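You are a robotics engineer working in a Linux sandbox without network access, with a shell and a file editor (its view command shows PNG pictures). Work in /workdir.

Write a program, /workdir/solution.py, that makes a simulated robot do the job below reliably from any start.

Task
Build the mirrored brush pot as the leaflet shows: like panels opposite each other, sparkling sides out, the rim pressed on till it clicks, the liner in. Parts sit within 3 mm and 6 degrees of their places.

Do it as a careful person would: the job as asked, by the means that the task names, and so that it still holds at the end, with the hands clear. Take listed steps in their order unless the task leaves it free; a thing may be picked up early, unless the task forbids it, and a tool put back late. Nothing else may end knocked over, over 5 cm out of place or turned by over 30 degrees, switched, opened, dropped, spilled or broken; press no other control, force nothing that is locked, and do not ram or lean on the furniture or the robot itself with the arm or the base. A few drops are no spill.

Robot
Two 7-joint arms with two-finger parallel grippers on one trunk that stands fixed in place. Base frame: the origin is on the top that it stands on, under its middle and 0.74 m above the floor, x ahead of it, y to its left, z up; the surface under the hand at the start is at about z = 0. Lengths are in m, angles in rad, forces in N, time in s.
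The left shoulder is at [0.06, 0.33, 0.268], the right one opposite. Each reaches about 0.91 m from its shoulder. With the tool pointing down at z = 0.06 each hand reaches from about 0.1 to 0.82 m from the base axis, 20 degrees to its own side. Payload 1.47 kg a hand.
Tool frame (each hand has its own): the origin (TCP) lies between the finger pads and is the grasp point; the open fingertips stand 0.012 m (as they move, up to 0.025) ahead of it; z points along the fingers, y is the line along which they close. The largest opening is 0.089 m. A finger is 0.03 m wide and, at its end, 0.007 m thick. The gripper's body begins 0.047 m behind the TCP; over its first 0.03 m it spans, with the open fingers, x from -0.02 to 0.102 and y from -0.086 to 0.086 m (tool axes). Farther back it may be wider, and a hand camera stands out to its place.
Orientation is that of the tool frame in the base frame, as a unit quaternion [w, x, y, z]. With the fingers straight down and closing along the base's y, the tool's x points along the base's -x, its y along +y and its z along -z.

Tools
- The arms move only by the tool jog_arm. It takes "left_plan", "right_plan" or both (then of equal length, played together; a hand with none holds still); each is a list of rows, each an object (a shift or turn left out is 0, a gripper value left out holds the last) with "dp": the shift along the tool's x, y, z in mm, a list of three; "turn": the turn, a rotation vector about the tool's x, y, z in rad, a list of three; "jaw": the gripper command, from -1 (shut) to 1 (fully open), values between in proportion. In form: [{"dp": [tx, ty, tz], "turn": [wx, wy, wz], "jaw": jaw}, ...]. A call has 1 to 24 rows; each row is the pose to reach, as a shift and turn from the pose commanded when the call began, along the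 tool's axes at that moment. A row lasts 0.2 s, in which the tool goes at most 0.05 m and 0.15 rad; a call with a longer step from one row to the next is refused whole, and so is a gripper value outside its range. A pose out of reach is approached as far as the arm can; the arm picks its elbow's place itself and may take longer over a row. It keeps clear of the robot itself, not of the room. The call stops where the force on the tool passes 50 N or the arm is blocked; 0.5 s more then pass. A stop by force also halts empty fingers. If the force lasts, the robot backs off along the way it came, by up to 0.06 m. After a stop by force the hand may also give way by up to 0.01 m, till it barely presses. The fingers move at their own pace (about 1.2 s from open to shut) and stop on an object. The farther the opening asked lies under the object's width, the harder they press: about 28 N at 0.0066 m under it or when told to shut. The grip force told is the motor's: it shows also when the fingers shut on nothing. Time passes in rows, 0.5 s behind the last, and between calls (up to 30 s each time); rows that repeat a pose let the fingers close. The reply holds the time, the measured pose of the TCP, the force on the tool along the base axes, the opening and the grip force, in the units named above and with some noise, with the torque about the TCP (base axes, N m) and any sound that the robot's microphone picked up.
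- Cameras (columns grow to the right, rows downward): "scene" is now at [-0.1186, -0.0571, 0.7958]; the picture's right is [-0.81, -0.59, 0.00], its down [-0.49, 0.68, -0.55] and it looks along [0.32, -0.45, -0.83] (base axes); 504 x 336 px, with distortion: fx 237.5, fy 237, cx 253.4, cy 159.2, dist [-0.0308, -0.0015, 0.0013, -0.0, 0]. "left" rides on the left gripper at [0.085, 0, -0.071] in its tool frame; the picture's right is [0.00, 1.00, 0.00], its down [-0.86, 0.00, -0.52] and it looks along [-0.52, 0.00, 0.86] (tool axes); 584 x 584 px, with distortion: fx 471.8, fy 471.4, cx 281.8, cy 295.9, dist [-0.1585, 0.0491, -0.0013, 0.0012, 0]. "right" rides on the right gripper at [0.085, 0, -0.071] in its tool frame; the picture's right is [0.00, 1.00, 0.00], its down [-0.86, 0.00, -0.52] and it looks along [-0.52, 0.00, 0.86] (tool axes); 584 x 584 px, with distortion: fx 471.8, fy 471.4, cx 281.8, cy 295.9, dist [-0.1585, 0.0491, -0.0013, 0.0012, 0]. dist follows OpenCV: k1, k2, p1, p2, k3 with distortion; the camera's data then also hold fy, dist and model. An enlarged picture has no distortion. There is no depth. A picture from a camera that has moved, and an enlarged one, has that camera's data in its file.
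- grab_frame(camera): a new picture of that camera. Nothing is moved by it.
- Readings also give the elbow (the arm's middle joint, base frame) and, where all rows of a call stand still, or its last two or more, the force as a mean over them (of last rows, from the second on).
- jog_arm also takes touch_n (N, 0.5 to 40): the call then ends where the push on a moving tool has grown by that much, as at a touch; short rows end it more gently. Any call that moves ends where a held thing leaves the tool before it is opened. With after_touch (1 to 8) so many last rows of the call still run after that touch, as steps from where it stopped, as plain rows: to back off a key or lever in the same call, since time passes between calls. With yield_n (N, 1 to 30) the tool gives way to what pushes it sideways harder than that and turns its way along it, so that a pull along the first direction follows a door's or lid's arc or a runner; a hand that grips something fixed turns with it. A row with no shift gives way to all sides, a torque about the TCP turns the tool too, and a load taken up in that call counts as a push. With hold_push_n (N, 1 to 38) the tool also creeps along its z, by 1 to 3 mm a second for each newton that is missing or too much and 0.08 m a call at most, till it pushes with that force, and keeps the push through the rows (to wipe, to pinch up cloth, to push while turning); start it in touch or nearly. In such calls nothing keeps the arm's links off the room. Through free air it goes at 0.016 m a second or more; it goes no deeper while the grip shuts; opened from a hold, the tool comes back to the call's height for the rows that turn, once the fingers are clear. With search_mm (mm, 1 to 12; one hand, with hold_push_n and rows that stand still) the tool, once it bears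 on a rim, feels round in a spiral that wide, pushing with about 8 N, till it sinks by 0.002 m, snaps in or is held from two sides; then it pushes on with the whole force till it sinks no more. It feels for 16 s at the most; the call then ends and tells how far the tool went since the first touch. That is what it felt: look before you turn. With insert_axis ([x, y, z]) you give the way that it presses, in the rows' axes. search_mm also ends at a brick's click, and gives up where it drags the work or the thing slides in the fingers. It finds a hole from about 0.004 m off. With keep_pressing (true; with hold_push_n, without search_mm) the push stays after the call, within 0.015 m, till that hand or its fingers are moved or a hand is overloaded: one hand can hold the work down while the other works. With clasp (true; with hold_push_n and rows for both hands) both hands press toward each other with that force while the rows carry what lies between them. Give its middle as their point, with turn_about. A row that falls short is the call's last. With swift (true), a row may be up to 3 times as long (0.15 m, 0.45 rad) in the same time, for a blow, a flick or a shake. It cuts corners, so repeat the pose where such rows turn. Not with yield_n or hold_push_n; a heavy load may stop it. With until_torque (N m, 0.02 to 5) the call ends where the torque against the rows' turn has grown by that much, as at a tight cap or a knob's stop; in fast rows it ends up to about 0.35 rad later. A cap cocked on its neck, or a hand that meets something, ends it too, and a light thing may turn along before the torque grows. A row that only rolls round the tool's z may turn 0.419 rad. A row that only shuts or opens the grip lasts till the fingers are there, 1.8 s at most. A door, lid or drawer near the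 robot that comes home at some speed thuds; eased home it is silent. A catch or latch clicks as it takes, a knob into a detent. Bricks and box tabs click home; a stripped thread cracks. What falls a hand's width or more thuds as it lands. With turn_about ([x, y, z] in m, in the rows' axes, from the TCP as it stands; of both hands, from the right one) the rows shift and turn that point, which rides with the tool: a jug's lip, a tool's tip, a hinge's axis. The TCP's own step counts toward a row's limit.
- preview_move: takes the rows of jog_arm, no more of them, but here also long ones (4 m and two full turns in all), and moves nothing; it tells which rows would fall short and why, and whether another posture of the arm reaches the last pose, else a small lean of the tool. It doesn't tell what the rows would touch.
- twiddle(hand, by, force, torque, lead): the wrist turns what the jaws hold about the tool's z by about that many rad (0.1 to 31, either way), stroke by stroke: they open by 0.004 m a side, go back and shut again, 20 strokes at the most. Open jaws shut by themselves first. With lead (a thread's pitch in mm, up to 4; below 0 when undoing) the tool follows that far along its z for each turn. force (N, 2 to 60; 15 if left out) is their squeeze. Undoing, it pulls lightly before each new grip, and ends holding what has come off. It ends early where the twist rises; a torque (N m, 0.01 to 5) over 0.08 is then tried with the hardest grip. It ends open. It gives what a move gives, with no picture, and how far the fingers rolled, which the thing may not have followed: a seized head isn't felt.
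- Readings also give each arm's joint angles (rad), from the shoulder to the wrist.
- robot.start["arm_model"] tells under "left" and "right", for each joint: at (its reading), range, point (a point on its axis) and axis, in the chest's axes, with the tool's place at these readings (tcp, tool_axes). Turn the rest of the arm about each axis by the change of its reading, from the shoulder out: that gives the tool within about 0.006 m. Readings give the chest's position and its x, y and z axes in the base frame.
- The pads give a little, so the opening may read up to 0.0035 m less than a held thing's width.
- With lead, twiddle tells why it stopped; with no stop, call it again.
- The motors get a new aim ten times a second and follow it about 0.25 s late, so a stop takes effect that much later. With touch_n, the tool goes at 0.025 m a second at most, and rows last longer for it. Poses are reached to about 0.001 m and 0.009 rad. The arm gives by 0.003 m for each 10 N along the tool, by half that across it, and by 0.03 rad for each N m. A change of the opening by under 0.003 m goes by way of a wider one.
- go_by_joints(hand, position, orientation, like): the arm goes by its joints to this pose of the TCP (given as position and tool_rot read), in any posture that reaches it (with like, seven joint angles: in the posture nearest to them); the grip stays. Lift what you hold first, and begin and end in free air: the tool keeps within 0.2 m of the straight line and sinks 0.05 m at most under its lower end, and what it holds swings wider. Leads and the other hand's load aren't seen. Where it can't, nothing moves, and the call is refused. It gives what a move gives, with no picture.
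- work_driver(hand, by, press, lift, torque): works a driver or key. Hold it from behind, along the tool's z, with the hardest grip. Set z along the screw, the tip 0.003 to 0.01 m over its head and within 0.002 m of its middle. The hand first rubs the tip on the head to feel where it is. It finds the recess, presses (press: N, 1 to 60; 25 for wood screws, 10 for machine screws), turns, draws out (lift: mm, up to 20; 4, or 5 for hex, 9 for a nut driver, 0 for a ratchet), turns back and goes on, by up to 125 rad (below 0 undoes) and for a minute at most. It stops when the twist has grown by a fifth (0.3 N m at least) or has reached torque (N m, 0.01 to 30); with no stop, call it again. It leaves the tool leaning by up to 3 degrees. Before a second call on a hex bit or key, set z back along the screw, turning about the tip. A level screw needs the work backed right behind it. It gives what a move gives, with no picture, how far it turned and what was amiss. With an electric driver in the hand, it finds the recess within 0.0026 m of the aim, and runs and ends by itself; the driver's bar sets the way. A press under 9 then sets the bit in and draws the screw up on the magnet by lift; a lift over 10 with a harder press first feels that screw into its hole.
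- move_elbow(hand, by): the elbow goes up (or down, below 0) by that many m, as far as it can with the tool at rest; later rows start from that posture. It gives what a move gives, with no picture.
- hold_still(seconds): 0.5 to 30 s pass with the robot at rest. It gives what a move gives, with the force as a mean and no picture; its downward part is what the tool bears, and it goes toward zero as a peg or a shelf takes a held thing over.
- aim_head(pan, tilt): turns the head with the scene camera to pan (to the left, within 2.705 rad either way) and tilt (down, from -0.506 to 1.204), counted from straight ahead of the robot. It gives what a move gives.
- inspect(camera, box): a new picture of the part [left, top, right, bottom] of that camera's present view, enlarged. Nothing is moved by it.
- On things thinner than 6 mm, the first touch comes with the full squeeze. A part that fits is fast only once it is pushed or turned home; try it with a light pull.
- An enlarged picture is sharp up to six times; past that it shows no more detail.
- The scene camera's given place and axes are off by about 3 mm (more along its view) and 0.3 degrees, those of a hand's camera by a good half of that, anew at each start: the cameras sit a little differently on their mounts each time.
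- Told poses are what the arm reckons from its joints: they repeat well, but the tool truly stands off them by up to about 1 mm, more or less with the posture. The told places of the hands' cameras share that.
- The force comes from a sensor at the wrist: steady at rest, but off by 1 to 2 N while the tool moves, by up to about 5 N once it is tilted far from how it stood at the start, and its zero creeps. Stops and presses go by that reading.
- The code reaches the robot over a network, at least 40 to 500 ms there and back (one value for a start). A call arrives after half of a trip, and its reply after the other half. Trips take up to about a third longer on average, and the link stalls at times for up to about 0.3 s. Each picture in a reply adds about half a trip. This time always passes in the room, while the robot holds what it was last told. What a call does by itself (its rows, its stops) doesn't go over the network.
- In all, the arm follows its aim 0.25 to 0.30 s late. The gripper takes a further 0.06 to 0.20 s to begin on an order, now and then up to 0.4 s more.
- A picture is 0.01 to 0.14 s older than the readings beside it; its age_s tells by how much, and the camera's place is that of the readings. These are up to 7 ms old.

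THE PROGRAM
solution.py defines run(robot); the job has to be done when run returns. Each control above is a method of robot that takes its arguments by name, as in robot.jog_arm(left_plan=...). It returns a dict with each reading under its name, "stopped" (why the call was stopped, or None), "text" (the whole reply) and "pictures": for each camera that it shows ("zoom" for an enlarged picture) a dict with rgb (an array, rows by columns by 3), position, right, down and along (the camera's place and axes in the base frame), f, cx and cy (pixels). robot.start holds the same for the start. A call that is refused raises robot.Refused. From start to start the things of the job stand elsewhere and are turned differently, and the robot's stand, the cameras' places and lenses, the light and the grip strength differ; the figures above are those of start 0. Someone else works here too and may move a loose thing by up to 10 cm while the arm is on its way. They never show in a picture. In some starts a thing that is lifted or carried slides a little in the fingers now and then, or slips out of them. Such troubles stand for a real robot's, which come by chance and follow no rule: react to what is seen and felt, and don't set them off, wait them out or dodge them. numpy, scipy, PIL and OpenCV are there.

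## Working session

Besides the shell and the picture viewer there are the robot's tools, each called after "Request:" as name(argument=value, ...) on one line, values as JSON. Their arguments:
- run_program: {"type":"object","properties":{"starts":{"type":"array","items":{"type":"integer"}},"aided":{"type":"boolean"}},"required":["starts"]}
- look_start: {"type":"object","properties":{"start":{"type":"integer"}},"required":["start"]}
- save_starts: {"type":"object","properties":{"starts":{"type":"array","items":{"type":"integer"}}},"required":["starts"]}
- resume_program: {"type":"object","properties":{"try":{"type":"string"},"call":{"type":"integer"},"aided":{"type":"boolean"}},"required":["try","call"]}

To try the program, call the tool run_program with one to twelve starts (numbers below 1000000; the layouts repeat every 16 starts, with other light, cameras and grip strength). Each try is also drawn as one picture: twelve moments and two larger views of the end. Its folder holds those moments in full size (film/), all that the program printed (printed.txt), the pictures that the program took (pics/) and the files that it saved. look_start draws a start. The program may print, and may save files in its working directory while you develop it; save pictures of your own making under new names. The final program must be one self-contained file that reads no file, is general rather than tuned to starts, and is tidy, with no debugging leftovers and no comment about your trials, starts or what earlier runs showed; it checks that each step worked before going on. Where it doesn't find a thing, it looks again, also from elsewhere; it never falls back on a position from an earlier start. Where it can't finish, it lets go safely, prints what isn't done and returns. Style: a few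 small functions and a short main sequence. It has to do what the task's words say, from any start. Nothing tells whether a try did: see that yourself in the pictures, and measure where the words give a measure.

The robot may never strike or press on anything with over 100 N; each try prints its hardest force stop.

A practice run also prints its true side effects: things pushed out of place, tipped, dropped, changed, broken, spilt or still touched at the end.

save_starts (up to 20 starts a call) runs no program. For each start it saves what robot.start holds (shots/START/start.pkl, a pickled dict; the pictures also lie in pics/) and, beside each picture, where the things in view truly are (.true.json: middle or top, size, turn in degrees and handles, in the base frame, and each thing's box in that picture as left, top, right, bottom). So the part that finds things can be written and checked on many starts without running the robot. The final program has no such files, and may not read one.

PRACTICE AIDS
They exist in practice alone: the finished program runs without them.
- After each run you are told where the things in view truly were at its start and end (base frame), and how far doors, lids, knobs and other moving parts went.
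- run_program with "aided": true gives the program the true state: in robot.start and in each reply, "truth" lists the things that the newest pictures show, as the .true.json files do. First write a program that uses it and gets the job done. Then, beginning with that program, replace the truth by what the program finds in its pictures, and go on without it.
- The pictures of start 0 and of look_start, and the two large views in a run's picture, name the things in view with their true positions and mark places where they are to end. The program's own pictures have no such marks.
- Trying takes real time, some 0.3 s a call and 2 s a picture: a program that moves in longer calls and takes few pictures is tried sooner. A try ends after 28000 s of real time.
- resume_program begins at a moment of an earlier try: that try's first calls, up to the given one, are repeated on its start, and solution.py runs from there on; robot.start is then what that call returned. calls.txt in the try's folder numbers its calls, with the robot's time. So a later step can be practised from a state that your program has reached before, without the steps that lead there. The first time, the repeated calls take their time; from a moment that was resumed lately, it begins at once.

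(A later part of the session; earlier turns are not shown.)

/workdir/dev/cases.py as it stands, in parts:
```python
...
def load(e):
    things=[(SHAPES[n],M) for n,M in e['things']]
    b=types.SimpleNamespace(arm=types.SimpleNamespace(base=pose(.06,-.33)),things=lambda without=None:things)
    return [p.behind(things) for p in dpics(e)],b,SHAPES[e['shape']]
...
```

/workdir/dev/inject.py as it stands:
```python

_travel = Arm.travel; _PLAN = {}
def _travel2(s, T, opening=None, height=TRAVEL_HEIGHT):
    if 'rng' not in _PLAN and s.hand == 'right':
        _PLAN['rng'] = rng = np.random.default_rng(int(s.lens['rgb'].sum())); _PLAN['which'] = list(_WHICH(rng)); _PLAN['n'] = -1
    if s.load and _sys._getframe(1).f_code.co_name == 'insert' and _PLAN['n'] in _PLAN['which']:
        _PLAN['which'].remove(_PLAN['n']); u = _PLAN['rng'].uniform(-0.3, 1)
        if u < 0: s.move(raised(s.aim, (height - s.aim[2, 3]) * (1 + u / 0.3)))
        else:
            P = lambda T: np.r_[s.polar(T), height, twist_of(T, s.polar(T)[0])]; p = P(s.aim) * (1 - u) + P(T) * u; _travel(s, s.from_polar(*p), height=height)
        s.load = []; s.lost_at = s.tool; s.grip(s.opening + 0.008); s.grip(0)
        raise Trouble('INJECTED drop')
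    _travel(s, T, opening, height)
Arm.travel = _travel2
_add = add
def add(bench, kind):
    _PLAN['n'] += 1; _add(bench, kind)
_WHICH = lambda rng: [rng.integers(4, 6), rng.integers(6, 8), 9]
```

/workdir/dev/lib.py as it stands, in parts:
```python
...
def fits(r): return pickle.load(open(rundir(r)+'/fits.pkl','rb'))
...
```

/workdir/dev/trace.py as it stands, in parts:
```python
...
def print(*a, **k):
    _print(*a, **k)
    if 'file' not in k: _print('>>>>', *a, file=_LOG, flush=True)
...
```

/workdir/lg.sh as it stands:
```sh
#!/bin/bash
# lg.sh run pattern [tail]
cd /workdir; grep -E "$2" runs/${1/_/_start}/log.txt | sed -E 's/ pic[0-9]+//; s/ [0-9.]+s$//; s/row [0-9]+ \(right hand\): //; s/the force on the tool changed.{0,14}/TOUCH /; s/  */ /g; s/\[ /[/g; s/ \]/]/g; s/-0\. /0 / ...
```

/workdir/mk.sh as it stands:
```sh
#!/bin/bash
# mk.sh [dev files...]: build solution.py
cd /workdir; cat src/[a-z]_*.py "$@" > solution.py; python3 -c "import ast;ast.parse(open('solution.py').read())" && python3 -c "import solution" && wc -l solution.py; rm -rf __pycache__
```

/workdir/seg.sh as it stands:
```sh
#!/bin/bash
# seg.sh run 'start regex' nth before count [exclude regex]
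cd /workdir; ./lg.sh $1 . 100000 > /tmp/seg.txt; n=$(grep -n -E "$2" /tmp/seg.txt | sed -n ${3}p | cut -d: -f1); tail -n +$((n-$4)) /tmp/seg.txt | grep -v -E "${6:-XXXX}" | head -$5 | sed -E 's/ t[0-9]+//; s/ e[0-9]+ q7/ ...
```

Request:
run_program(starts=[115,116,117,118,119,120,121,122,123,124,125,126], aided=true)

```text
start 115: the program ran to its end; ended at 511 s after 297 calls; force stops 0; side effects: none; picture: runs/046_start115/film.png
truly, at the start (base frame, m): stone pot foot middle [0.22, -0.302, 0.012], turned -105.0 degrees; grooved post middle [0.161, -0.13, 0.079], turned 178.0 degrees; crushed mirror panel middle [0.257, -0.468, 0.064], turned -85.0 degrees; grooved post middle [0.158, -0.188, 0.079], turned 178.0 degrees; glitter panel middle [0.262, -0.562, 0.064], turned -85.0 degrees; grooved post middle [0.219, -0.132, 0.079], turned 178.0 degrees; crushed mirror panel middle [0.309, -0.464, 0.064], turned -85.0 degrees; grooved post middle [0.216, -0.19, 0.079], turned 178.0 degrees; glitter panel middle [0.314, -0.558, 0.064], turned -85.0 degrees; teal pot liner middle [0.159, -0.59, 0.068], turned 152.0 degrees; square pot rim middle [0.147, -0.009, 0.009], turned 105.0 degrees; brush pot leaflet middle [0.527, -0.322, 0.133], turned -102.0 degrees; post block middle [0.188, -0.16, 0.012], turned -92.0 degrees; panel block middle [0.285, -0.513, 0.017], turned -85.0 degrees; braced canvas middle [0.27, 0.145, 0.008], turned 0.0 degrees
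truly, at the end (base frame, m): stone pot foot middle [0.239, -0.303, 0.012], turned -110.0 degrees; grooved post middle [0.192, -0.324, 0.079], turned -20.0 degrees; crushed mirror panel middle [0.272, -0.316, 0.078], turned 70.0 degrees; grooved post middle [0.285, -0.282, 0.079], turned 160.0 degrees; glitter panel middle [0.227, -0.337, 0.078], turned -20.0 degrees; grooved post middle [0.26, -0.35, 0.079], turned 69.0 degrees; crushed mirror panel middle [0.204, -0.291, 0.078], turned -110.0 degrees; grooved post middle [0.217, -0.257, 0.079], turned -110.0 degrees; glitter panel middle [0.251, -0.269, 0.078], turned 160.0 degrees; teal pot liner middle [0.238, -0.304, 0.092], turned 41.0 degrees; square pot rim middle [0.239, -0.303, 0.143], turned 70.0 degrees; panel block middle [0.286, -0.513, 0.017], turned -86.0 degrees; short frame moulding middle [0.275, 0.345, 0.011], turned -180.0 degrees; short frame moulding middle [0.275, 0.267, 0.011], turned -180.0 degrees; braced canvas middle [0.27, 0.145, 0.008], turned 0.0 degrees; picture frame leaflet middle [0.569, 0.57, 0.133], turned -90.0 degrees
The pot is built.
VERDICT 10 parts, worst mm/deg [1.4 1. ]

start 116: the program ran to its end; ended at 440 s after 287 calls; force stops 0; side effects: none; picture: runs/046_start116/film.png
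truly, at the start (base frame, m): stone pot foot middle [0.297, -0.35, 0.012], turned 75.0 degrees; grooved post middle [0.116, -0.172, 0.079], turned 174.0 degrees; crushed mirror panel middle [0.118, -0.497, 0.064], turned -81.0 degrees; grooved post middle [0.11, -0.23, 0.079], turned 174.0 degrees; glitter panel middle [0.129, -0.591, 0.064], turned -81.0 degrees; grooved post middle [0.173, -0.178, 0.079], turned 174.0 degrees; crushed mirror panel middle [0.169, -0.49, 0.064], turned -81.0 degrees; grooved post middle [0.168, -0.235, 0.079], turned 174.0 degrees; glitter panel middle [0.18, -0.583, 0.064], turned -81.0 degrees; teal pot liner middle [0.106, -0.73, 0.068], turned 41.0 degrees; square pot rim middle [0.342, -0.066, 0.009], turned 44.0 degrees; braced canvas middle [0.27, 0.095, 0.008], turned 0.0 degrees; panel block middle [0.149, -0.54, 0.017], turned -81.0 degrees; brush pot leaflet middle [0.539, -0.41, 0.133], turned -80.0 degrees; short frame moulding middle [0.275, 0.216, 0.011], turned 180.0 degrees; post block middle [0.142, -0.204, 0.012], turned -96.0 degrees
truly, at the end (base frame, m): stone pot foot middle [0.297, -0.35, 0.012], turned 75.0 degrees; grooved post middle [0.322, -0.395, 0.079], turned 75.0 degrees; crushed mirror panel middle [0.332, -0.361, 0.078], turned 75.0 degrees; grooved post middle [0.253, -0.376, 0.079], turned -15.0 degrees; glitter panel middle [0.307, -0.316, 0.078], turned 165.0 degrees; grooved post middle [0.271, -0.306, 0.079], turned -104.0 degrees; crushed mirror panel middle [0.263, -0.341, 0.078], turned -105.0 degrees; grooved post middle [0.341, -0.325, 0.079], turned 165.0 degrees; glitter panel middle [0.288, -0.385, 0.078], turned -15.0 degrees; teal pot liner middle [0.297, -0.35, 0.092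], turned 117.0 degrees; square pot rim middle [0.297, -0.35, 0.143], turned -105.0 degrees; short frame moulding middle [0.275, 0.294, 0.011], turned 180.0 degrees; panel block middle [0.149, -0.54, 0.017], turned -81.0 degrees; short frame moulding middle [0.275, 0.216, 0.011], turned 180.0 degrees; picture frame leaflet middle [0.569, 0.52, 0.133], turned -90.0 degrees; brush pot leaflet middle [0.539, -0.41, 0.133], turned -80.0 degrees
The pot is built.
VERDICT 10 parts, worst mm/deg [1.7 1. ]

start 117: the program ran to its end; ended at 490 s after 307 calls; force stops 0; side effects: none; picture: runs/046_start117/film.png
truly, at the start (base frame, m): stone pot foot middle [0.191, -0.39, 0.012], turned -9.0 degrees; grooved post middle [0.24, -0.189, 0.079], turned 172.0 degrees; crushed mirror panel middle [0.242, -0.571, 0.064], turned -56.0 degrees; grooved post middle [0.233, -0.247, 0.079], turned 172.0 degrees; glitter panel middle [0.292, -0.65, 0.064], turned -56.0 degrees; grooved post middle [0.298, -0.197, 0.079], turned 172.0 degrees; crushed mirror panel middle [0.285, -0.541, 0.064], turned -56.0 degrees; grooved post middle [0.29, -0.254, 0.079], turned 172.0 degrees; glitter panel middle [0.335, -0.621, 0.064], turned -56.0 degrees; teal pot liner middle [0.086, -0.526, 0.068], turned -93.0 degrees; square pot rim middle [0.064, -0.195, 0.009], turned 82.0 degrees; brush pot leaflet middle [0.528, -0.353, 0.133], turned -99.0 degrees; braced canvas middle [0.27, 0.045, 0.008], turned 0.0 degrees; post block middle [0.265, -0.222, 0.012], turned -98.0 degrees; panel block middle [0.289, -0.596, 0.017], turned -56.0 degrees
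truly, at the end (base frame, m): stone pot foot middle [0.227, -0.401, 0.012], turned -2.0 degrees; grooved post middle [0.189, -0.435, 0.079], turned -2.0 degrees; crushed mirror panel middle [0.224, -0.437, 0.078], turned -2.0 degrees; grooved post middle [0.192, -0.363, 0.079], turned -93.0 degrees; glitter panel middle [0.262, -0.403, 0.078], turned 87.0 degrees; grooved post middle [0.261, -0.438, 0.079], turned 88.0 degrees; crushed mirror panel middle [0.228, -0.365, 0.078], turned 178.0 degrees; grooved post middle [0.264, -0.366, 0.079], turned 178.0 degrees; glitter panel middle [0.19, -0.4, 0.078], turned -93.0 degrees; teal pot liner middle [0.227, -0.401, 0.092], turned 84.0 degrees; square pot rim middle [0.227, -0.401, 0.143], turned -92.0 degrees; panel block middle [0.289, -0.596, 0.017], turned -56.0 degrees; short frame moulding middle [0.275, 0.245, 0.011], turned -180.0 degrees; short frame moulding middle [0.275, 0.167, 0.011], turned -180.0 degrees; brush pot leaflet middle [0.528, -0.353, 0.133], turned -99.0 degrees
rim: the foot is not where it was
The pot is built.
VERDICT 10 parts, worst mm/deg [1.7 1. ]

start 118: the program ran to its end; ended at 487 s after 287 calls; force stops 0; side effects: none; picture: runs/046_start118/film.png
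truly, at the start (base frame, m): stone pot foot middle [0.234, -0.387, 0.012], turned -1.0 degrees; grooved post middle [0.272, -0.215, 0.079], turned -168.0 degrees; crushed mirror panel middle [0.21, -0.547, 0.064], turned -82.0 degrees; grooved post middle [0.284, -0.272, 0.079], turned -168.0 degrees; glitter panel middle [0.22, -0.64, 0.064], turned -82.0 degrees; grooved post middle [0.328, -0.203, 0.079], turned -168.0 degrees; crushed mirror panel middle [0.262, -0.54, 0.064], turned -82.0 degrees; grooved post middle [0.341, -0.259, 0.079], turned -168.0 degrees; glitter panel middle [0.271, -0.633, 0.064], turned -82.0 degrees; teal pot liner middle [0.368, -0.444, 0.068], turned -90.0 degrees; square pot rim middle [0.231, -0.105, 0.009], turned 172.0 degrees; panel block middle [0.241, -0.59, 0.017], turned -82.0 degrees; braced canvas middle [0.27, 0.045, 0.008], turned 0.0 degrees; post block middle [0.306, -0.237, 0.012], turned -78.0 degrees; short frame moulding middle [0.275, 0.166, 0.011], turned 180.0 degrees; brush pot leaflet middle [0.534, -0.36, 0.133], turned -90.0 degrees
truly, at the end (base frame, m): stone pot foot middle [0.234, -0.387, 0.012], turned 0.0 degrees; grooved post middle [0.198, -0.423, 0.079], turned -1.0 degrees; crushed mirror panel middle [0.198, -0.388, 0.078], turned -90.0 degrees; glitter panel middle [0.234, -0.424, 0.078], turned 0.0 degrees; grooved post middle [0.271, -0.352, 0.079], turned 180.0 degrees; crushed mirror panel middle [0.27, -0.387, 0.078], turned 90.0 degrees; grooved post middle [0.27, -0.424, 0.079], turned 90.0 degrees; glitter panel middle [0.235, -0.352, 0.078], turned 180.0 degrees; teal pot liner middle [0.234, -0.387, 0.092], turned -179.0 degrees; square pot rim middle [0.234, -0.387, 0.143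], turned 0.0 degrees; panel block middle [0.241, -0.59, 0.017], turned -82.0 degrees; picture frame leaflet middle [0.569, 0.47, 0.133], turned -90.0 degrees; short frame moulding middle [0.275, 0.244, 0.011], turned 180.0 degrees; short frame moulding middle [0.275, 0.166, 0.011], turned 180.0 degrees; brush pot leaflet middle [0.534, -0.36, 0.133], turned -90.0 degrees
The pot is built.
VERDICT 10 parts, worst mm/deg [1.4 4. ]

start 119: the program ran to its end; ended at 515 s after 307 calls; force stops 0; side effects: none; picture: runs/046_start119/film.png
truly, at the start (base frame, m): stone pot foot middle [0.222, -0.344, 0.012], turned 115.0 degrees; grooved post middle [0.148, -0.143, 0.079], turned 175.0 degrees; crushed mirror panel middle [0.237, -0.509, 0.064], turned -108.0 degrees; grooved post middle [0.142, -0.201, 0.079], turned 175.0 degrees; glitter panel middle [0.205, -0.597, 0.064], turned -108.0 degrees; grooved post middle [0.205, -0.148, 0.079], turned 175.0 degrees; grooved post middle [0.2, -0.206, 0.079], turned 175.0 degrees; glitter panel middle [0.254, -0.614, 0.064], turned -108.0 degrees; teal pot liner middle [0.08, -0.479, 0.068], turned 53.0 degrees; square pot rim middle [0.173, -0.038, 0.009], turned 83.0 degrees; panel block middle [0.246, -0.561, 0.017], turned -108.0 degrees; braced canvas middle [0.27, 0.095, 0.008], turned 0.0 degrees; short frame moulding middle [0.275, 0.217, 0.011], turned -180.0 degrees
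truly, at the end (base frame, m): stone pot foot middle [0.24, -0.339, 0.012], turned 120.0 degrees; grooved post middle [0.253, -0.29, 0.079], turned -150.0 degrees; crushed mirror panel middle [0.223, -0.309, 0.078], turned -150.0 degrees; grooved post middle [0.228, -0.389, 0.079], turned 30.0 degrees; crushed mirror panel middle [0.259, -0.37, 0.078], turned 31.0 degrees; grooved post middle [0.289, -0.352, 0.079], turned 122.0 degrees; glitter panel middle [0.271, -0.321, 0.078], turned 121.0 degrees; teal pot liner middle [0.241, -0.339, 0.092], turned -6.0 degrees; square pot rim middle [0.24, -0.339, 0.143], turned 121.0 degrees; panel block middle [0.246, -0.561, 0.017], turned -108.0 degrees; brush pot leaflet middle [0.495, -0.455, 0.133], turned -81.0 degrees; short frame moulding middle [0.275, 0.295, 0.011], turned -180.0 degrees; short frame moulding middle [0.275, 0.217, 0.011], turned -180.0 degrees; picture frame leaflet middle [0.569, 0.52, 0.133], turned -90.0 degrees
The pot is built.
VERDICT 10 parts, worst mm/deg [1.5 2. ]

start 120: the program ran to its end; ended at 847 s after 424 calls; force stops 0; side effects: none; picture: runs/046_start120/film.png
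truly, at the start (base frame, m): stone pot foot middle [0.244, -0.448, 0.012], turned -168.0 degrees; grooved post middle [0.193, -0.263, 0.079], turned 175.0 degrees; crushed mirror panel middle [0.251, -0.6, 0.064], turned -67.0 degrees; grooved post middle [0.188, -0.32, 0.079], turned 175.0 degrees; glitter panel middle [0.285, -0.688, 0.064], turned -67.0 degrees; grooved post middle [0.251, -0.268, 0.079], turned 175.0 degrees; crushed mirror panel middle [0.299, -0.58, 0.064], turned -67.0 degrees; grooved post middle [0.246, -0.325, 0.079], turned 175.0 degrees; glitter panel middle [0.333, -0.667, 0.064], turned -67.0 degrees; teal pot liner middle [0.083, -0.465, 0.068], turned 142.0 degrees; square pot rim middle [0.201, -0.155, 0.009], turned -151.0 degrees; braced canvas middle [0.27, -0.005, 0.008], turned 0.0 degrees; short frame moulding middle [0.275, 0.117, 0.011], turned -180.0 degrees; panel block middle [0.292, -0.634, 0.017], turned -67.0 degrees; short frame moulding middle [0.275, 0.195, 0.011], turned -180.0 degrees; brush pot leaflet middle [0.53, -0.373, 0.133], turned -86.0 degrees
truly, at the end (base frame, m): stone pot foot middle [0.244, -0.448, 0.012], turned -168.0 degrees; grooved post middle [0.215, -0.491, 0.079], turned 11.0 degrees; crushed mirror panel middle [0.25, -0.484, 0.078], turned 11.0 degrees; grooved post middle [0.272, -0.406, 0.079], turned -169.0 degrees; grooved post middle [0.201, -0.42, 0.079], turned -78.0 degrees; crushed mirror panel middle [0.236, -0.413, 0.078], turned -168.0 degrees; grooved post middle [0.286, -0.476, 0.079], turned 102.0 degrees; glitter panel middle [0.209, -0.456, 0.078], turned -79.0 degrees; teal pot liner middle [0.244, -0.448, 0.092], turned -22.0 degrees; square pot rim middle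 [0.244, -0.448, 0.143], turned -78.0 degrees; picture frame leaflet middle [0.569, 0.42, 0.133], turned -90.0 degrees; panel block middle [0.292, -0.634, 0.017], turned -67.0 degrees; short frame moulding middle [0.275, 0.195, 0.011], turned -180.0 degrees; brush pot leaflet middle [0.53, -0.373, 0.133], turned -86.0 degrees; short frame moulding middle [0.275, 0.117, 0.011], turned -180.0 degrees; post block middle [0.219, -0.294, 0.012], turned -95.0 degrees
mirror panel: it slipped out of the fingers
rim: it slipped out of the fingers
The pot is built.
VERDICT 10 parts, worst mm/deg [1.7 1. ]

start 121: the program ran to its end; ended at 699 s after 416 calls; force stops 0; side effects: none; picture: runs/046_start121/film.png
truly, at the start (base frame, m): stone pot foot middle [0.228, -0.343, 0.012], turned 66.0 degrees; grooved post middle [0.206, -0.169, 0.079], turned 180.0 degrees; crushed mirror panel middle [0.23, -0.501, 0.064], turned -78.0 degrees; grooved post middle [0.206, -0.227, 0.079], turned 180.0 degrees; glitter panel middle [0.247, -0.593, 0.064], turned -78.0 degrees; grooved post middle [0.264, -0.169, 0.079], turned 180.0 degrees; crushed mirror panel middle [0.281, -0.49, 0.064], turned -78.0 degrees; grooved post middle [0.264, -0.227, 0.079], turned 180.0 degrees; glitter panel middle [0.297, -0.583, 0.064], turned -78.0 degrees; teal pot liner middle [0.055, -0.513, 0.068], turned 124.0 degrees; square pot rim middle [0.206, -0.072, 0.009], turned 18.0 degrees; braced canvas middle [0.27, 0.095, 0.008], turned 0.0 degrees; post block middle [0.235, -0.198, 0.012], turned -90.0 degrees; panel block middle [0.264, -0.542, 0.017], turned -78.0 degrees; short frame moulding middle [0.275, 0.216, 0.011], turned 180.0 degrees
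truly, at the end (base frame, m): stone pot foot middle [0.237, -0.345, 0.012], turned 62.0 degrees; grooved post middle [0.189, -0.36, 0.079], turned 62.0 degrees; crushed mirror panel middle [0.221, -0.377, 0.078], turned -28.0 degrees; grooved post middle [0.286, -0.33, 0.079], turned 152.0 degrees; glitter panel middle [0.269, -0.362, 0.078], turned 62.0 degrees; grooved post middle [0.252, -0.394, 0.079], turned 62.0 degrees; crushed mirror panel middle [0.254, -0.313, 0.078], turned 152.0 degrees; grooved post middle [0.222, -0.296, 0.079], turned -118.0 degrees; glitter panel middle [0.206, -0.328, 0.078], turned -118.0 degrees; teal pot liner middle [0.237, -0.345, 0.092], turned -88.0 degrees; square pot rim middle [0.237, -0.345, 0.143], turned 152.0 degrees; panel block middle [0.264, -0.542, 0.017], turned -78.0 degrees; short frame moulding middle [0.275, 0.294, 0.011], turned 180.0 degrees; brush pot leaflet middle [0.514, -0.489, 0.133], turned -74.0 degrees; short frame moulding middle [0.275, 0.216, 0.011], turned 180.0 degrees; picture frame leaflet middle [0.569, 0.52, 0.133], turned -90.0 degrees
post: it slipped out of the fingers
The pot is built.
VERDICT 10 parts, worst mm/deg [0.9 0. ]

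start 122: the program ran to its end; ended at 462 s after 281 calls; force stops 0; side effects: none; picture: runs/046_start122/film.png
truly, at the start (base frame, m): stone pot foot middle [0.258, -0.48, 0.012], turned -89.0 degrees; grooved post middle [0.025, -0.45, 0.079], turned -163.0 degrees; crushed mirror panel middle [0.176, -0.607, 0.064], turned -93.0 degrees; grooved post middle [0.041, -0.505, 0.079], turned -163.0 degrees; glitter panel middle [0.168, -0.7, 0.064], turned -93.0 degrees; crushed mirror panel middle [0.228, -0.609, 0.064], turned -93.0 degrees; grooved post middle [0.097, -0.489, 0.079], turned -163.0 degrees; glitter panel middle [0.22, -0.703, 0.064], turned -93.0 degrees; teal pot liner middle [0.161, -0.849, 0.068], turned -78.0 degrees; square pot rim middle [0.06, -0.206, 0.009], turned -155.0 degrees; panel block middle [0.198, -0.655, 0.017], turned -93.0 degrees; braced canvas middle [0.22, -0.055, 0.008], turned 0.0 degrees; short frame moulding middle [0.225, 0.067, 0.011], turned -180.0 degrees; short frame moulding middle [0.225, 0.145, 0.011], turned -180.0 degrees; post block middle [0.061, -0.469, 0.012], turned -73.0 degrees
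truly, at the end (base frame, m): stone pot foot middle [0.258, -0.48, 0.012], turned -89.0 degrees; grooved post middle [0.223, -0.516, 0.079], turned 1.0 degrees; crushed mirror panel middle [0.294, -0.478, 0.078], turned 91.0 degrees; grooved post middle [0.294, -0.443, 0.079], turned 180.0 degrees; glitter panel middle [0.258, -0.444, 0.078], turned -179.0 degrees; crushed mirror panel middle [0.222, -0.481, 0.078], turned -89.0 degrees; grooved post middle [0.295, -0.515, 0.079], turned 91.0 degrees; glitter panel middle [0.259, -0.516, 0.078], turned 1.0 degrees; teal pot liner middle [0.259, -0.48, 0.092], turned -167.0 degrees; square pot rim middle [0.258, -0.48, 0.143], turned -179.0 degrees; picture frame leaflet middle [0.519, 0.37, 0.133], turned -90.0 degrees; brush pot leaflet middle [0.487, -0.452, 0.133], turned -90.0 degrees; panel block middle [0.198, -0.655, 0.017], turned -93.0 degrees; post block middle [0.061, -0.469, 0.012], turned -73.0 degrees; short frame moulding middle [0.225, 0.145, 0.011], turned -180.0 degrees; long frame moulding middle [0.25, 0.555, 0.015], turned 0.0 degrees
The pot is built.
VERDICT 10 parts, worst mm/deg [1.4 1. ]

start 123: the program ran to its end; ended at 509 s after 297 calls; force stops 0; side effects: none; picture: runs/046_start123/film.png
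truly, at the start (base frame, m): stone pot foot middle [0.187, -0.389, 0.012], turned 86.0 degrees; grooved post middle [0.269, -0.221, 0.079], turned 176.0 degrees; crushed mirror panel middle [0.1, -0.537, 0.064], turned -118.0 degrees; grooved post middle [0.266, -0.279, 0.079], turned 176.0 degrees; glitter panel middle [0.053, -0.619, 0.064], turned -118.0 degrees; grooved post middle [0.327, -0.225, 0.079], turned 176.0 degrees; crushed mirror panel middle [0.146, -0.562, 0.064], turned -118.0 degrees; grooved post middle [0.323, -0.283, 0.079], turned 176.0 degrees; glitter panel middle [0.099, -0.643, 0.064], turned -118.0 degrees; teal pot liner middle [0.262, -0.63, 0.068], turned 1.0 degrees; square pot rim middle [0.208, -0.107, 0.009], turned 93.0 degrees; braced canvas middle [0.27, 0.045, 0.008], turned 0.0 degrees; panel block middle [0.099, -0.59, 0.017], turned -118.0 degrees; post block middle [0.296, -0.252, 0.012], turned -94.0 degrees; short frame moulding middle [0.275, 0.167, 0.011], turned -180.0 degrees; short frame moulding middle [0.275, 0.245, 0.011], turned -180.0 degrees
truly, at the end (base frame, m): stone pot foot middle [0.226, -0.396, 0.012], turned 93.0 degrees; grooved post middle [0.192, -0.434, 0.079], turned 3.0 degrees; crushed mirror panel middle [0.19, -0.398, 0.078], turned -87.0 degrees; grooved post middle [0.26, -0.358, 0.079], turned -177.0 degrees; glitter panel middle [0.227, -0.432, 0.078], turned 3.0 degrees; grooved post middle [0.188, -0.362, 0.079], turned -87.0 degrees; crushed mirror panel middle [0.261, -0.395, 0.078], turned 93.0 degrees; grooved post middle [0.264, -0.43, 0.079], turned 93.0 degrees; glitter panel middle [0.224, -0.36, 0.078], turned -177.0 degrees; teal pot liner middle [0.226, -0.396,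 0.092], turned -86.0 degrees; square pot rim middle [0.226, -0.396, 0.143], turned 3.0 degrees; brush pot leaflet middle [0.504, -0.461, 0.133], turned -98.0 degrees; picture frame leaflet middle [0.569, 0.47, 0.133], turned -90.0 degrees; short frame moulding middle [0.275, 0.245, 0.011], turned -180.0 degrees; panel block middle [0.099, -0.59, 0.017], turned -118.0 degrees; short frame moulding middle [0.275, 0.167, 0.011], turned -180.0 degrees
The pot is built.
VERDICT 10 parts, worst mm/deg [1.3 0. ]

start 124: the program ran to its end; ended at 557 s after 277 calls; force stops 0; side effects: none; picture: runs/046_start124/film.png
truly, at the start (base frame, m): stone pot foot middle [0.262, -0.439, 0.012], turned -77.0 degrees; grooved post middle [0.237, -0.259, 0.079], turned 170.0 degrees; crushed mirror panel middle [0.166, -0.624, 0.064], turned -73.0 degrees; grooved post middle [0.227, -0.316, 0.079], turned 170.0 degrees; glitter panel middle [0.191, -0.715, 0.064], turned -73.0 degrees; grooved post middle [0.294, -0.269, 0.079], turned 170.0 degrees; crushed mirror panel middle [0.215, -0.608, 0.064], turned -73.0 degrees; grooved post middle [0.284, -0.326, 0.079], turned 170.0 degrees; glitter panel middle [0.24, -0.699, 0.064], turned -73.0 degrees; teal pot liner middle [0.111, -0.488, 0.068], turned -170.0 degrees; square pot rim middle [0.147, -0.155, 0.009], turned -85.0 degrees; panel block middle [0.203, -0.662, 0.017], turned -73.0 degrees; braced canvas middle [0.27, -0.005, 0.008], turned 0.0 degrees; short frame moulding middle [0.275, 0.116, 0.011], turned 180.0 degrees
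truly, at the end (base frame, m): stone pot foot middle [0.262, -0.439, 0.012], turned -77.0 degrees; grooved post middle [0.22, -0.412, 0.079], turned -78.0 degrees; crushed mirror panel middle [0.228, -0.447, 0.078], turned -77.0 degrees; grooved post middle [0.235, -0.483, 0.079], turned 12.0 degrees; glitter panel middle [0.271, -0.475, 0.078], turned 12.0 degrees; grooved post middle [0.289, -0.397, 0.079], turned -167.0 degrees; crushed mirror panel middle [0.298, -0.432, 0.078], turned 103.0 degrees; grooved post middle [0.306, -0.467, 0.079], turned 103.0 degrees; glitter panel middle [0.255, -0.405, 0.078], turned -167.0 degrees; teal pot liner middle [0.262, -0.439, 0.092], turned -66.0 degrees; square pot rim middle [0.262, -0.439, 0.143], turned 13.0 degrees; picture frame leaflet middle [0.569, 0.42, 0.133], turned -90.0 degrees; brush pot leaflet middle [0.515, -0.487, 0.133], turned -72.0 degrees; panel block middle [0.203, -0.662, 0.017], turned -73.0 degrees; short frame moulding middle [0.275, 0.194, 0.011], turned 180.0 degrees; short frame moulding middle [0.275, 0.116, 0.011], turned 180.0 degrees
post: it slipped out of the fingers
The pot is built.
VERDICT 10 parts, worst mm/deg [1.5 1. ]

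start 125: the program ran to its end; ended at 526 s after 287 calls; force stops 0; side effects: none; picture: runs/046_start125/film.png
truly, at the start (base frame, m): stone pot foot middle [0.254, -0.458, 0.012], turned -9.0 degrees; grooved post middle [0.254, -0.273, 0.079], turned -179.0 degrees; crushed mirror panel middle [0.277, -0.602, 0.064], turned -93.0 degrees; grooved post middle [0.255, -0.331, 0.079], turned -179.0 degrees; glitter panel middle [0.269, -0.695, 0.064], turned -93.0 degrees; grooved post middle [0.312, -0.272, 0.079], turned -179.0 degrees; crushed mirror panel middle [0.328, -0.604, 0.064], turned -93.0 degrees; grooved post middle [0.313, -0.33, 0.079], turned -179.0 degrees; glitter panel middle [0.321, -0.698, 0.064], turned -93.0 degrees; teal pot liner middle [0.2, -0.739, 0.068], turned -173.0 degrees; square pot rim middle [0.084, -0.161, 0.009], turned -151.0 degrees; braced canvas middle [0.27, -0.005, 0.008], turned 0.0 degrees; short frame moulding middle [0.275, 0.116, 0.011], turned 180.0 degrees; panel block middle [0.299, -0.65, 0.017], turned -93.0 degrees; short frame moulding middle [0.275, 0.194, 0.011], turned 180.0 degrees; post block middle [0.284, -0.301, 0.012], turned -89.0 degrees
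truly, at the end (base frame, m): stone pot foot middle [0.254, -0.458, 0.012], turned -9.0 degrees; grooved post middle [0.296, -0.428, 0.079], turned 171.0 degrees; crushed mirror panel middle [0.291, -0.464, 0.078], turned 81.0 degrees; grooved post middle [0.225, -0.416, 0.079], turned -99.0 degrees; glitter panel middle [0.261, -0.422, 0.078], turned 170.0 degrees; grooved post middle [0.284, -0.499, 0.079], turned 80.0 degrees; crushed mirror panel middle [0.219, -0.451, 0.078], turned -99.0 degrees; grooved post middle [0.213, -0.487, 0.079], turned -10.0 degrees; glitter panel middle [0.249, -0.493, 0.078], turned -10.0 degrees; teal pot liner middle [0.255, -0.458, 0.092], turned 86.0 degrees; square pot rim middle [0.255, -0.458, 0.143], turned 81.0 degrees; picture frame leaflet middle [0.569, 0.42, 0.133], turned -90.0 degrees; panel block middle [0.299, -0.65, 0.017], turned -93.0 degrees; brush pot leaflet middle [0.507, -0.464, 0.133], turned -100.0 degrees; short frame moulding middle [0.275, 0.194, 0.011], turned 180.0 degrees; short frame moulding middle [0.275, 0.116, 0.011], turned 180.0 degrees
The pot is built.
VERDICT 10 parts, worst mm/deg [1.5 1. ]

start 126: the program ran to its end; ended at 486 s after 318 calls; force stops 0; side effects: none; picture: runs/046_start126/film.png
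truly, at the start (base frame, m): stone pot foot middle [0.187, -0.403, 0.012], turned 80.0 degrees; grooved post middle [0.203, -0.234, 0.079], turned 178.0 degrees; crushed mirror panel middle [0.255, -0.541, 0.064], turned -97.0 degrees; grooved post middle [0.201, -0.292, 0.079], turned 178.0 degrees; glitter panel middle [0.24, -0.634, 0.064], turned -97.0 degrees; grooved post middle [0.261, -0.235, 0.079], turned 178.0 degrees; crushed mirror panel middle [0.307, -0.547, 0.064], turned -97.0 degrees; grooved post middle [0.259, -0.293, 0.079], turned 178.0 degrees; glitter panel middle [0.292, -0.64, 0.064], turned -97.0 degrees; teal pot liner middle [0.051, -0.507, 0.068], turned 46.0 degrees; square pot rim middle [0.414, -0.121, 0.009], turned 129.0 degrees; braced canvas middle [0.27, 0.045, 0.008], turned 0.0 degrees; short frame moulding middle [0.275, 0.166, 0.011], turned 180.0 degrees; panel block middle [0.274, -0.591, 0.017], turned -97.0 degrees; post block middle [0.231, -0.264, 0.012], turned -92.0 degrees; short frame moulding middle [0.275, 0.244, 0.011], turned 180.0 degrees
truly, at the end (base frame, m): stone pot foot middle [0.221, -0.412, 0.012], turned 87.0 degrees; grooved post middle [0.183, -0.446, 0.079], turned -3.0 degrees; crushed mirror panel middle [0.184, -0.411, 0.078], turned -93.0 degrees; grooved post middle [0.259, -0.378, 0.079], turned 177.0 degrees; glitter panel middle [0.218, -0.448, 0.078], turned -3.0 degrees; grooved post middle [0.186, -0.374, 0.079], turned -93.0 degrees; crushed mirror panel middle [0.257, -0.414, 0.078], turned 87.0 degrees; grooved post middle [0.255, -0.45, 0.079], turned 88.0 degrees; glitter panel middle [0.223, -0.377, 0.078], turned 177.0 degrees; teal pot liner middle [0.221, -0.413,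 0.092], turned 136.0 degrees; square pot rim middle [0.221, -0.412, 0.143], turned 177.0 degrees; panel block middle [0.274, -0.591, 0.017], turned -97.0 degrees; picture frame leaflet middle [0.569, 0.47, 0.133], turned -90.0 degrees; short frame moulding middle [0.275, 0.244, 0.011], turned 180.0 degrees; brush pot leaflet middle [0.54, -0.467, 0.133], turned -75.0 degrees; short frame moulding middle [0.275, 0.166, 0.011], turned 180.0 degrees
The pot is built.
VERDICT 9 parts, worst mm/deg [1.4 1. ]
```

```bash
cd /workdir; ./seg.sh 046_117 '>>>> rim' 1 6 12; echo ------; ./lg.sh 046_118 'sits|worst_lean' | grep -v ' foot ' | cut -c1-150 | tail -32; python3 - <<'EOF'
import pickle
F=pickle.load(open('/workdir/runs/046_start121/fits.pkl','rb'))
f=[f for f in F if 'anyhow' in f['who']][-1]
print([t for t in f['data']['truth'] if 'grooved' in t['name'] and t['tilt']>10])
EOF
```

```text
262 command<move [226.5 -438.2 179.4] F [-0.3 0.2 0.1] o18.8 g28 q -0.38 
263 command<insert [225.8 -438 164.4] F [-0.9 0.9 -1.4] o18.8 g28 q -0.38 TOUCH ard=snap
264 command<grip [226 -438 164.3] F [-0.1 0.4 0.3] o34.0 g0 q -0.38 
265 command<move [250.4 -439.3 231] F [-0.2 0.3 0.1] o34.0 g0 q -0.36 
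 fit#128 locate<sits foot 0.38 [0 -0.5 -1.9 0 0 -0.7] ERR [0.2 1.1 -0.9] yaw -1.1 tilt 0/0.0
 fit#129 locate<sits foot 0.27 [0.3 -0.4 -3.8 0 0 -1.3] ERR [-0.1 1.1 -2.8] yaw -1.7 tilt 0/0.0
>>>> rim: the foot is not where it was
== step rim regroup
267 command<free_hands [250.4 -439.4 230.8] F [-0.4 0.2 0.3] o34.0 g0 q -0.36 
268 LEFT command<free_hands [360.2 330 379.8] F [0.6 0.2 0.6] o88.8 g0 q 0.01 
269 command<grip [250.4 -439.4 230.8] F [-0.2 0.3 0.5] o48.8 g0 q -0.36 
270 command<move [273.9 -439.4 296.5] F [-0.2 0.3 0.3] o48.8 g0 q -0.36 
------
 fit#24 sits<set_in post 0.81 [-0.3 -0.2 0.1 -0.3 0.3 1.1] ERR [-0.5 0.6 0.1] yaw 1.9 tilt 0/0.4
 fit#32 worst_lean<straighten post 0.85 [-0.1 0 0.1 0 0.1 -0] ERR [0.8 0.2 0.4] yaw 0.7 tilt 0/0.4
 fit#35 sits<set_in post 0.79 [0.2 0.1 1.4 -0.1 0.1 0.2] ERR [1 0.2 1.5] yaw -0.1 tilt 0/0.3
 fit#43 worst_lean<straighten post 0.80 [0.1 -0.1 0.1 -0.1 -0.3 -0] ERR [0 0.5 0.7] yaw 0.8 tilt 0/0.3
 fit#44 worst_lean<straighten post 0.88 [0 -0.1 0.1 0 0.2 0] ERR [0 0.7 0.7] yaw -0.2 tilt 0/0.1
 fit#47 sits<set_in post 0.78 [0 0.1 1.2 -0.2 -0.3 -0.1] ERR [-0.5 0.1 2.1] yaw 0.8 tilt 0/0.3
 fit#55 worst_lean<straighten post 0.64 [0 -0.1 0 -0.1 0.1 -0] ERR [1.1 1.2 1.6] yaw 0.8 tilt 0/0.2
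 fit#56 worst_lean<straighten post 0.87 [0 0.2 0.1 0.2 0 -0] ERR [1.2 1.1 1.5] yaw -0.2 tilt 0/0.3
 fit#57 worst_lean<straighten post 0.80 [0.1 -0.1 0.1 -0.1 -0.1 -0] ERR [1.1 0.3 1.6] yaw 0.8 tilt 0/0.2
 fit#60 sits<set_in post 0.93 [-0.3 0.1 0 0.2 -0.1 0] ERR [1.2 0.7 1.4] yaw -0.1 tilt 0/0.4
 fit#70 worst_lean<straighten post 0.78 [0 -0.1 0 -0.1 -0.2 -0] ERR [0.1 0.9 1.9] yaw 1.1 tilt 0/0.2
 fit#71 worst_lean<straighten post 0.86 [-0.1 0 0.1 -0.3 0.1 -0] ERR [0 0.7 1.7] yaw 0.1 tilt 0/0.2
 fit#72 worst_lean<straighten post 0.75 [0 0 0 0 0 -0] ERR [0.1 -0.2 1.8] yaw 1.1 tilt 0/0.2
 fit#73 worst_lean<straighten post 0.73 [-0.1 0 -0.1 0.1 0.1 0] ERR [-0.1 -0.1 1.5] yaw 0.1 tilt 0/0.2
 fit#76 sits<set_in panel 0.82 [0.1 -0.3 0.1 -0.1 0 0.5] ERR [0.3 0.1 1.9] yaw 0.6 tilt 0/0.3
 fit#84 worst_lean<straighten post 0.72 [0.1 0.1 -0.1 0.1 -0.1 -0] ERR [0.6 0.2 1.4] yaw 1.0 tilt 0/0.1
 fit#85 worst_lean<straighten post 0.83 [0.1 0 0 -0.4 0 0] ERR [0.5 -0.1 1.3] yaw -0.0 tilt 0/0.3
 fit#86 worst_lean<straighten post 0.89 [-0.2 -0.1 0 0.1 0.1 -0] ERR [0.5 -0.9 1.6] yaw -0.0 tilt 0/0.2
 fit#87 worst_lean<straighten post 0.82 [0 -0.1 0 0 -0.1 -0] ERR [0.4 -0.7 1.4] yaw 1.0 tilt 0/0.2
 fit#90 sits<set_in panel 0.68 [0.1 -0.1 -0.9 0 0 0.4] ERR [0.6 0.1 0.5] yaw 0.3 tilt 0/0.1
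 fit#98 worst_lean<straighten post 0.89 [-0.1 0 0 0.1 0.1 0] ERR [0.1 0.9 1.3] yaw -0.2 tilt 0/0.3
 fit#99 worst_lean<straighten post 0.90 [0.1 0.1 -0.1 0.1 0 0] ERR [0.1 0.9 1] yaw -0.2 tilt 0/0.2
 fit#100 worst_lean<straighten post 0.68 [0 -0.1 0 0 0 -0] ERR [0 0 1.4] yaw 0.8 tilt 0/0.2
 fit#101 worst_lean<straighten post 0.83 [0 0 0 0.1 -0.2 -0] ERR [0.2 0.3 1.2] yaw 0.8 tilt 0/0.3
 fit#104 sits<set_in panel 0.87 [0.1 -0.2 -0.5 0.1 0.1 0.1] ERR [0.2 0.6 0.9] yaw -0.0 tilt 0/0.1
 fit#112 worst_lean<straighten post 0.67 [0 -0.1 -0.1 -0.1 0.1 -0] ERR [0.6 0.8 2.1] yaw -0.2 tilt 0/0.4
 fit#113 worst_lean<straighten post 0.51 [0 0.1 0 0.1 0 -0] ERR [-0.2 0.8 2] yaw -0.2 tilt 0/0.3
 fit#114 worst_lean<straighten post 0.74 [0 0 0 -0.1 0 -0] ERR [0.6 0 2.4] yaw 0.8 tilt 0/0.4
 fit#115 worst_lean<straighten post 0.69 [0.1 0 0 0 0 -0] ERR [0.8 -0.1 2] yaw 3.8 tilt 0/0.3
 fit#118 sits<set_in panel 0.76 [-0.1 0.3 -0.9 -0.1 0 0.2] ERR [-0.1 0.5 0.9] yaw 0.0 tilt 0/0.2
 fit#126 sits<set_in rim 0.83 [-0.5 -0.4 0 0 0 0.1] ERR [0 0.3 0.9] yaw -0.0 tilt 0/0.3
 fit#144 sits<set_in liner 0.87 [0 0 0.8 -0.1 0.1 0.1] ERR [0.1 -0.1 1.2] yaw 0.1 tilt 0/0.3
[{'name': 'grooved post', 'centre': [0.256, -0.285, 0.032], 'size': [0.016, 0.016, 0.132], 'yaw': -5.0, 'tilt': 90, 'foot_top_z': [0.024, 0.04]}]
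```

```bash
cd /workdir && sed -i 's/^_WHICH = .*/_WHICH = lambda rng: [rng.integers(4, 8), rng.integers(8, 10)]/' dev/inject.py && ./mk.sh dev/trace.py dev/inject.py
```

```text
1566 solution.py
```

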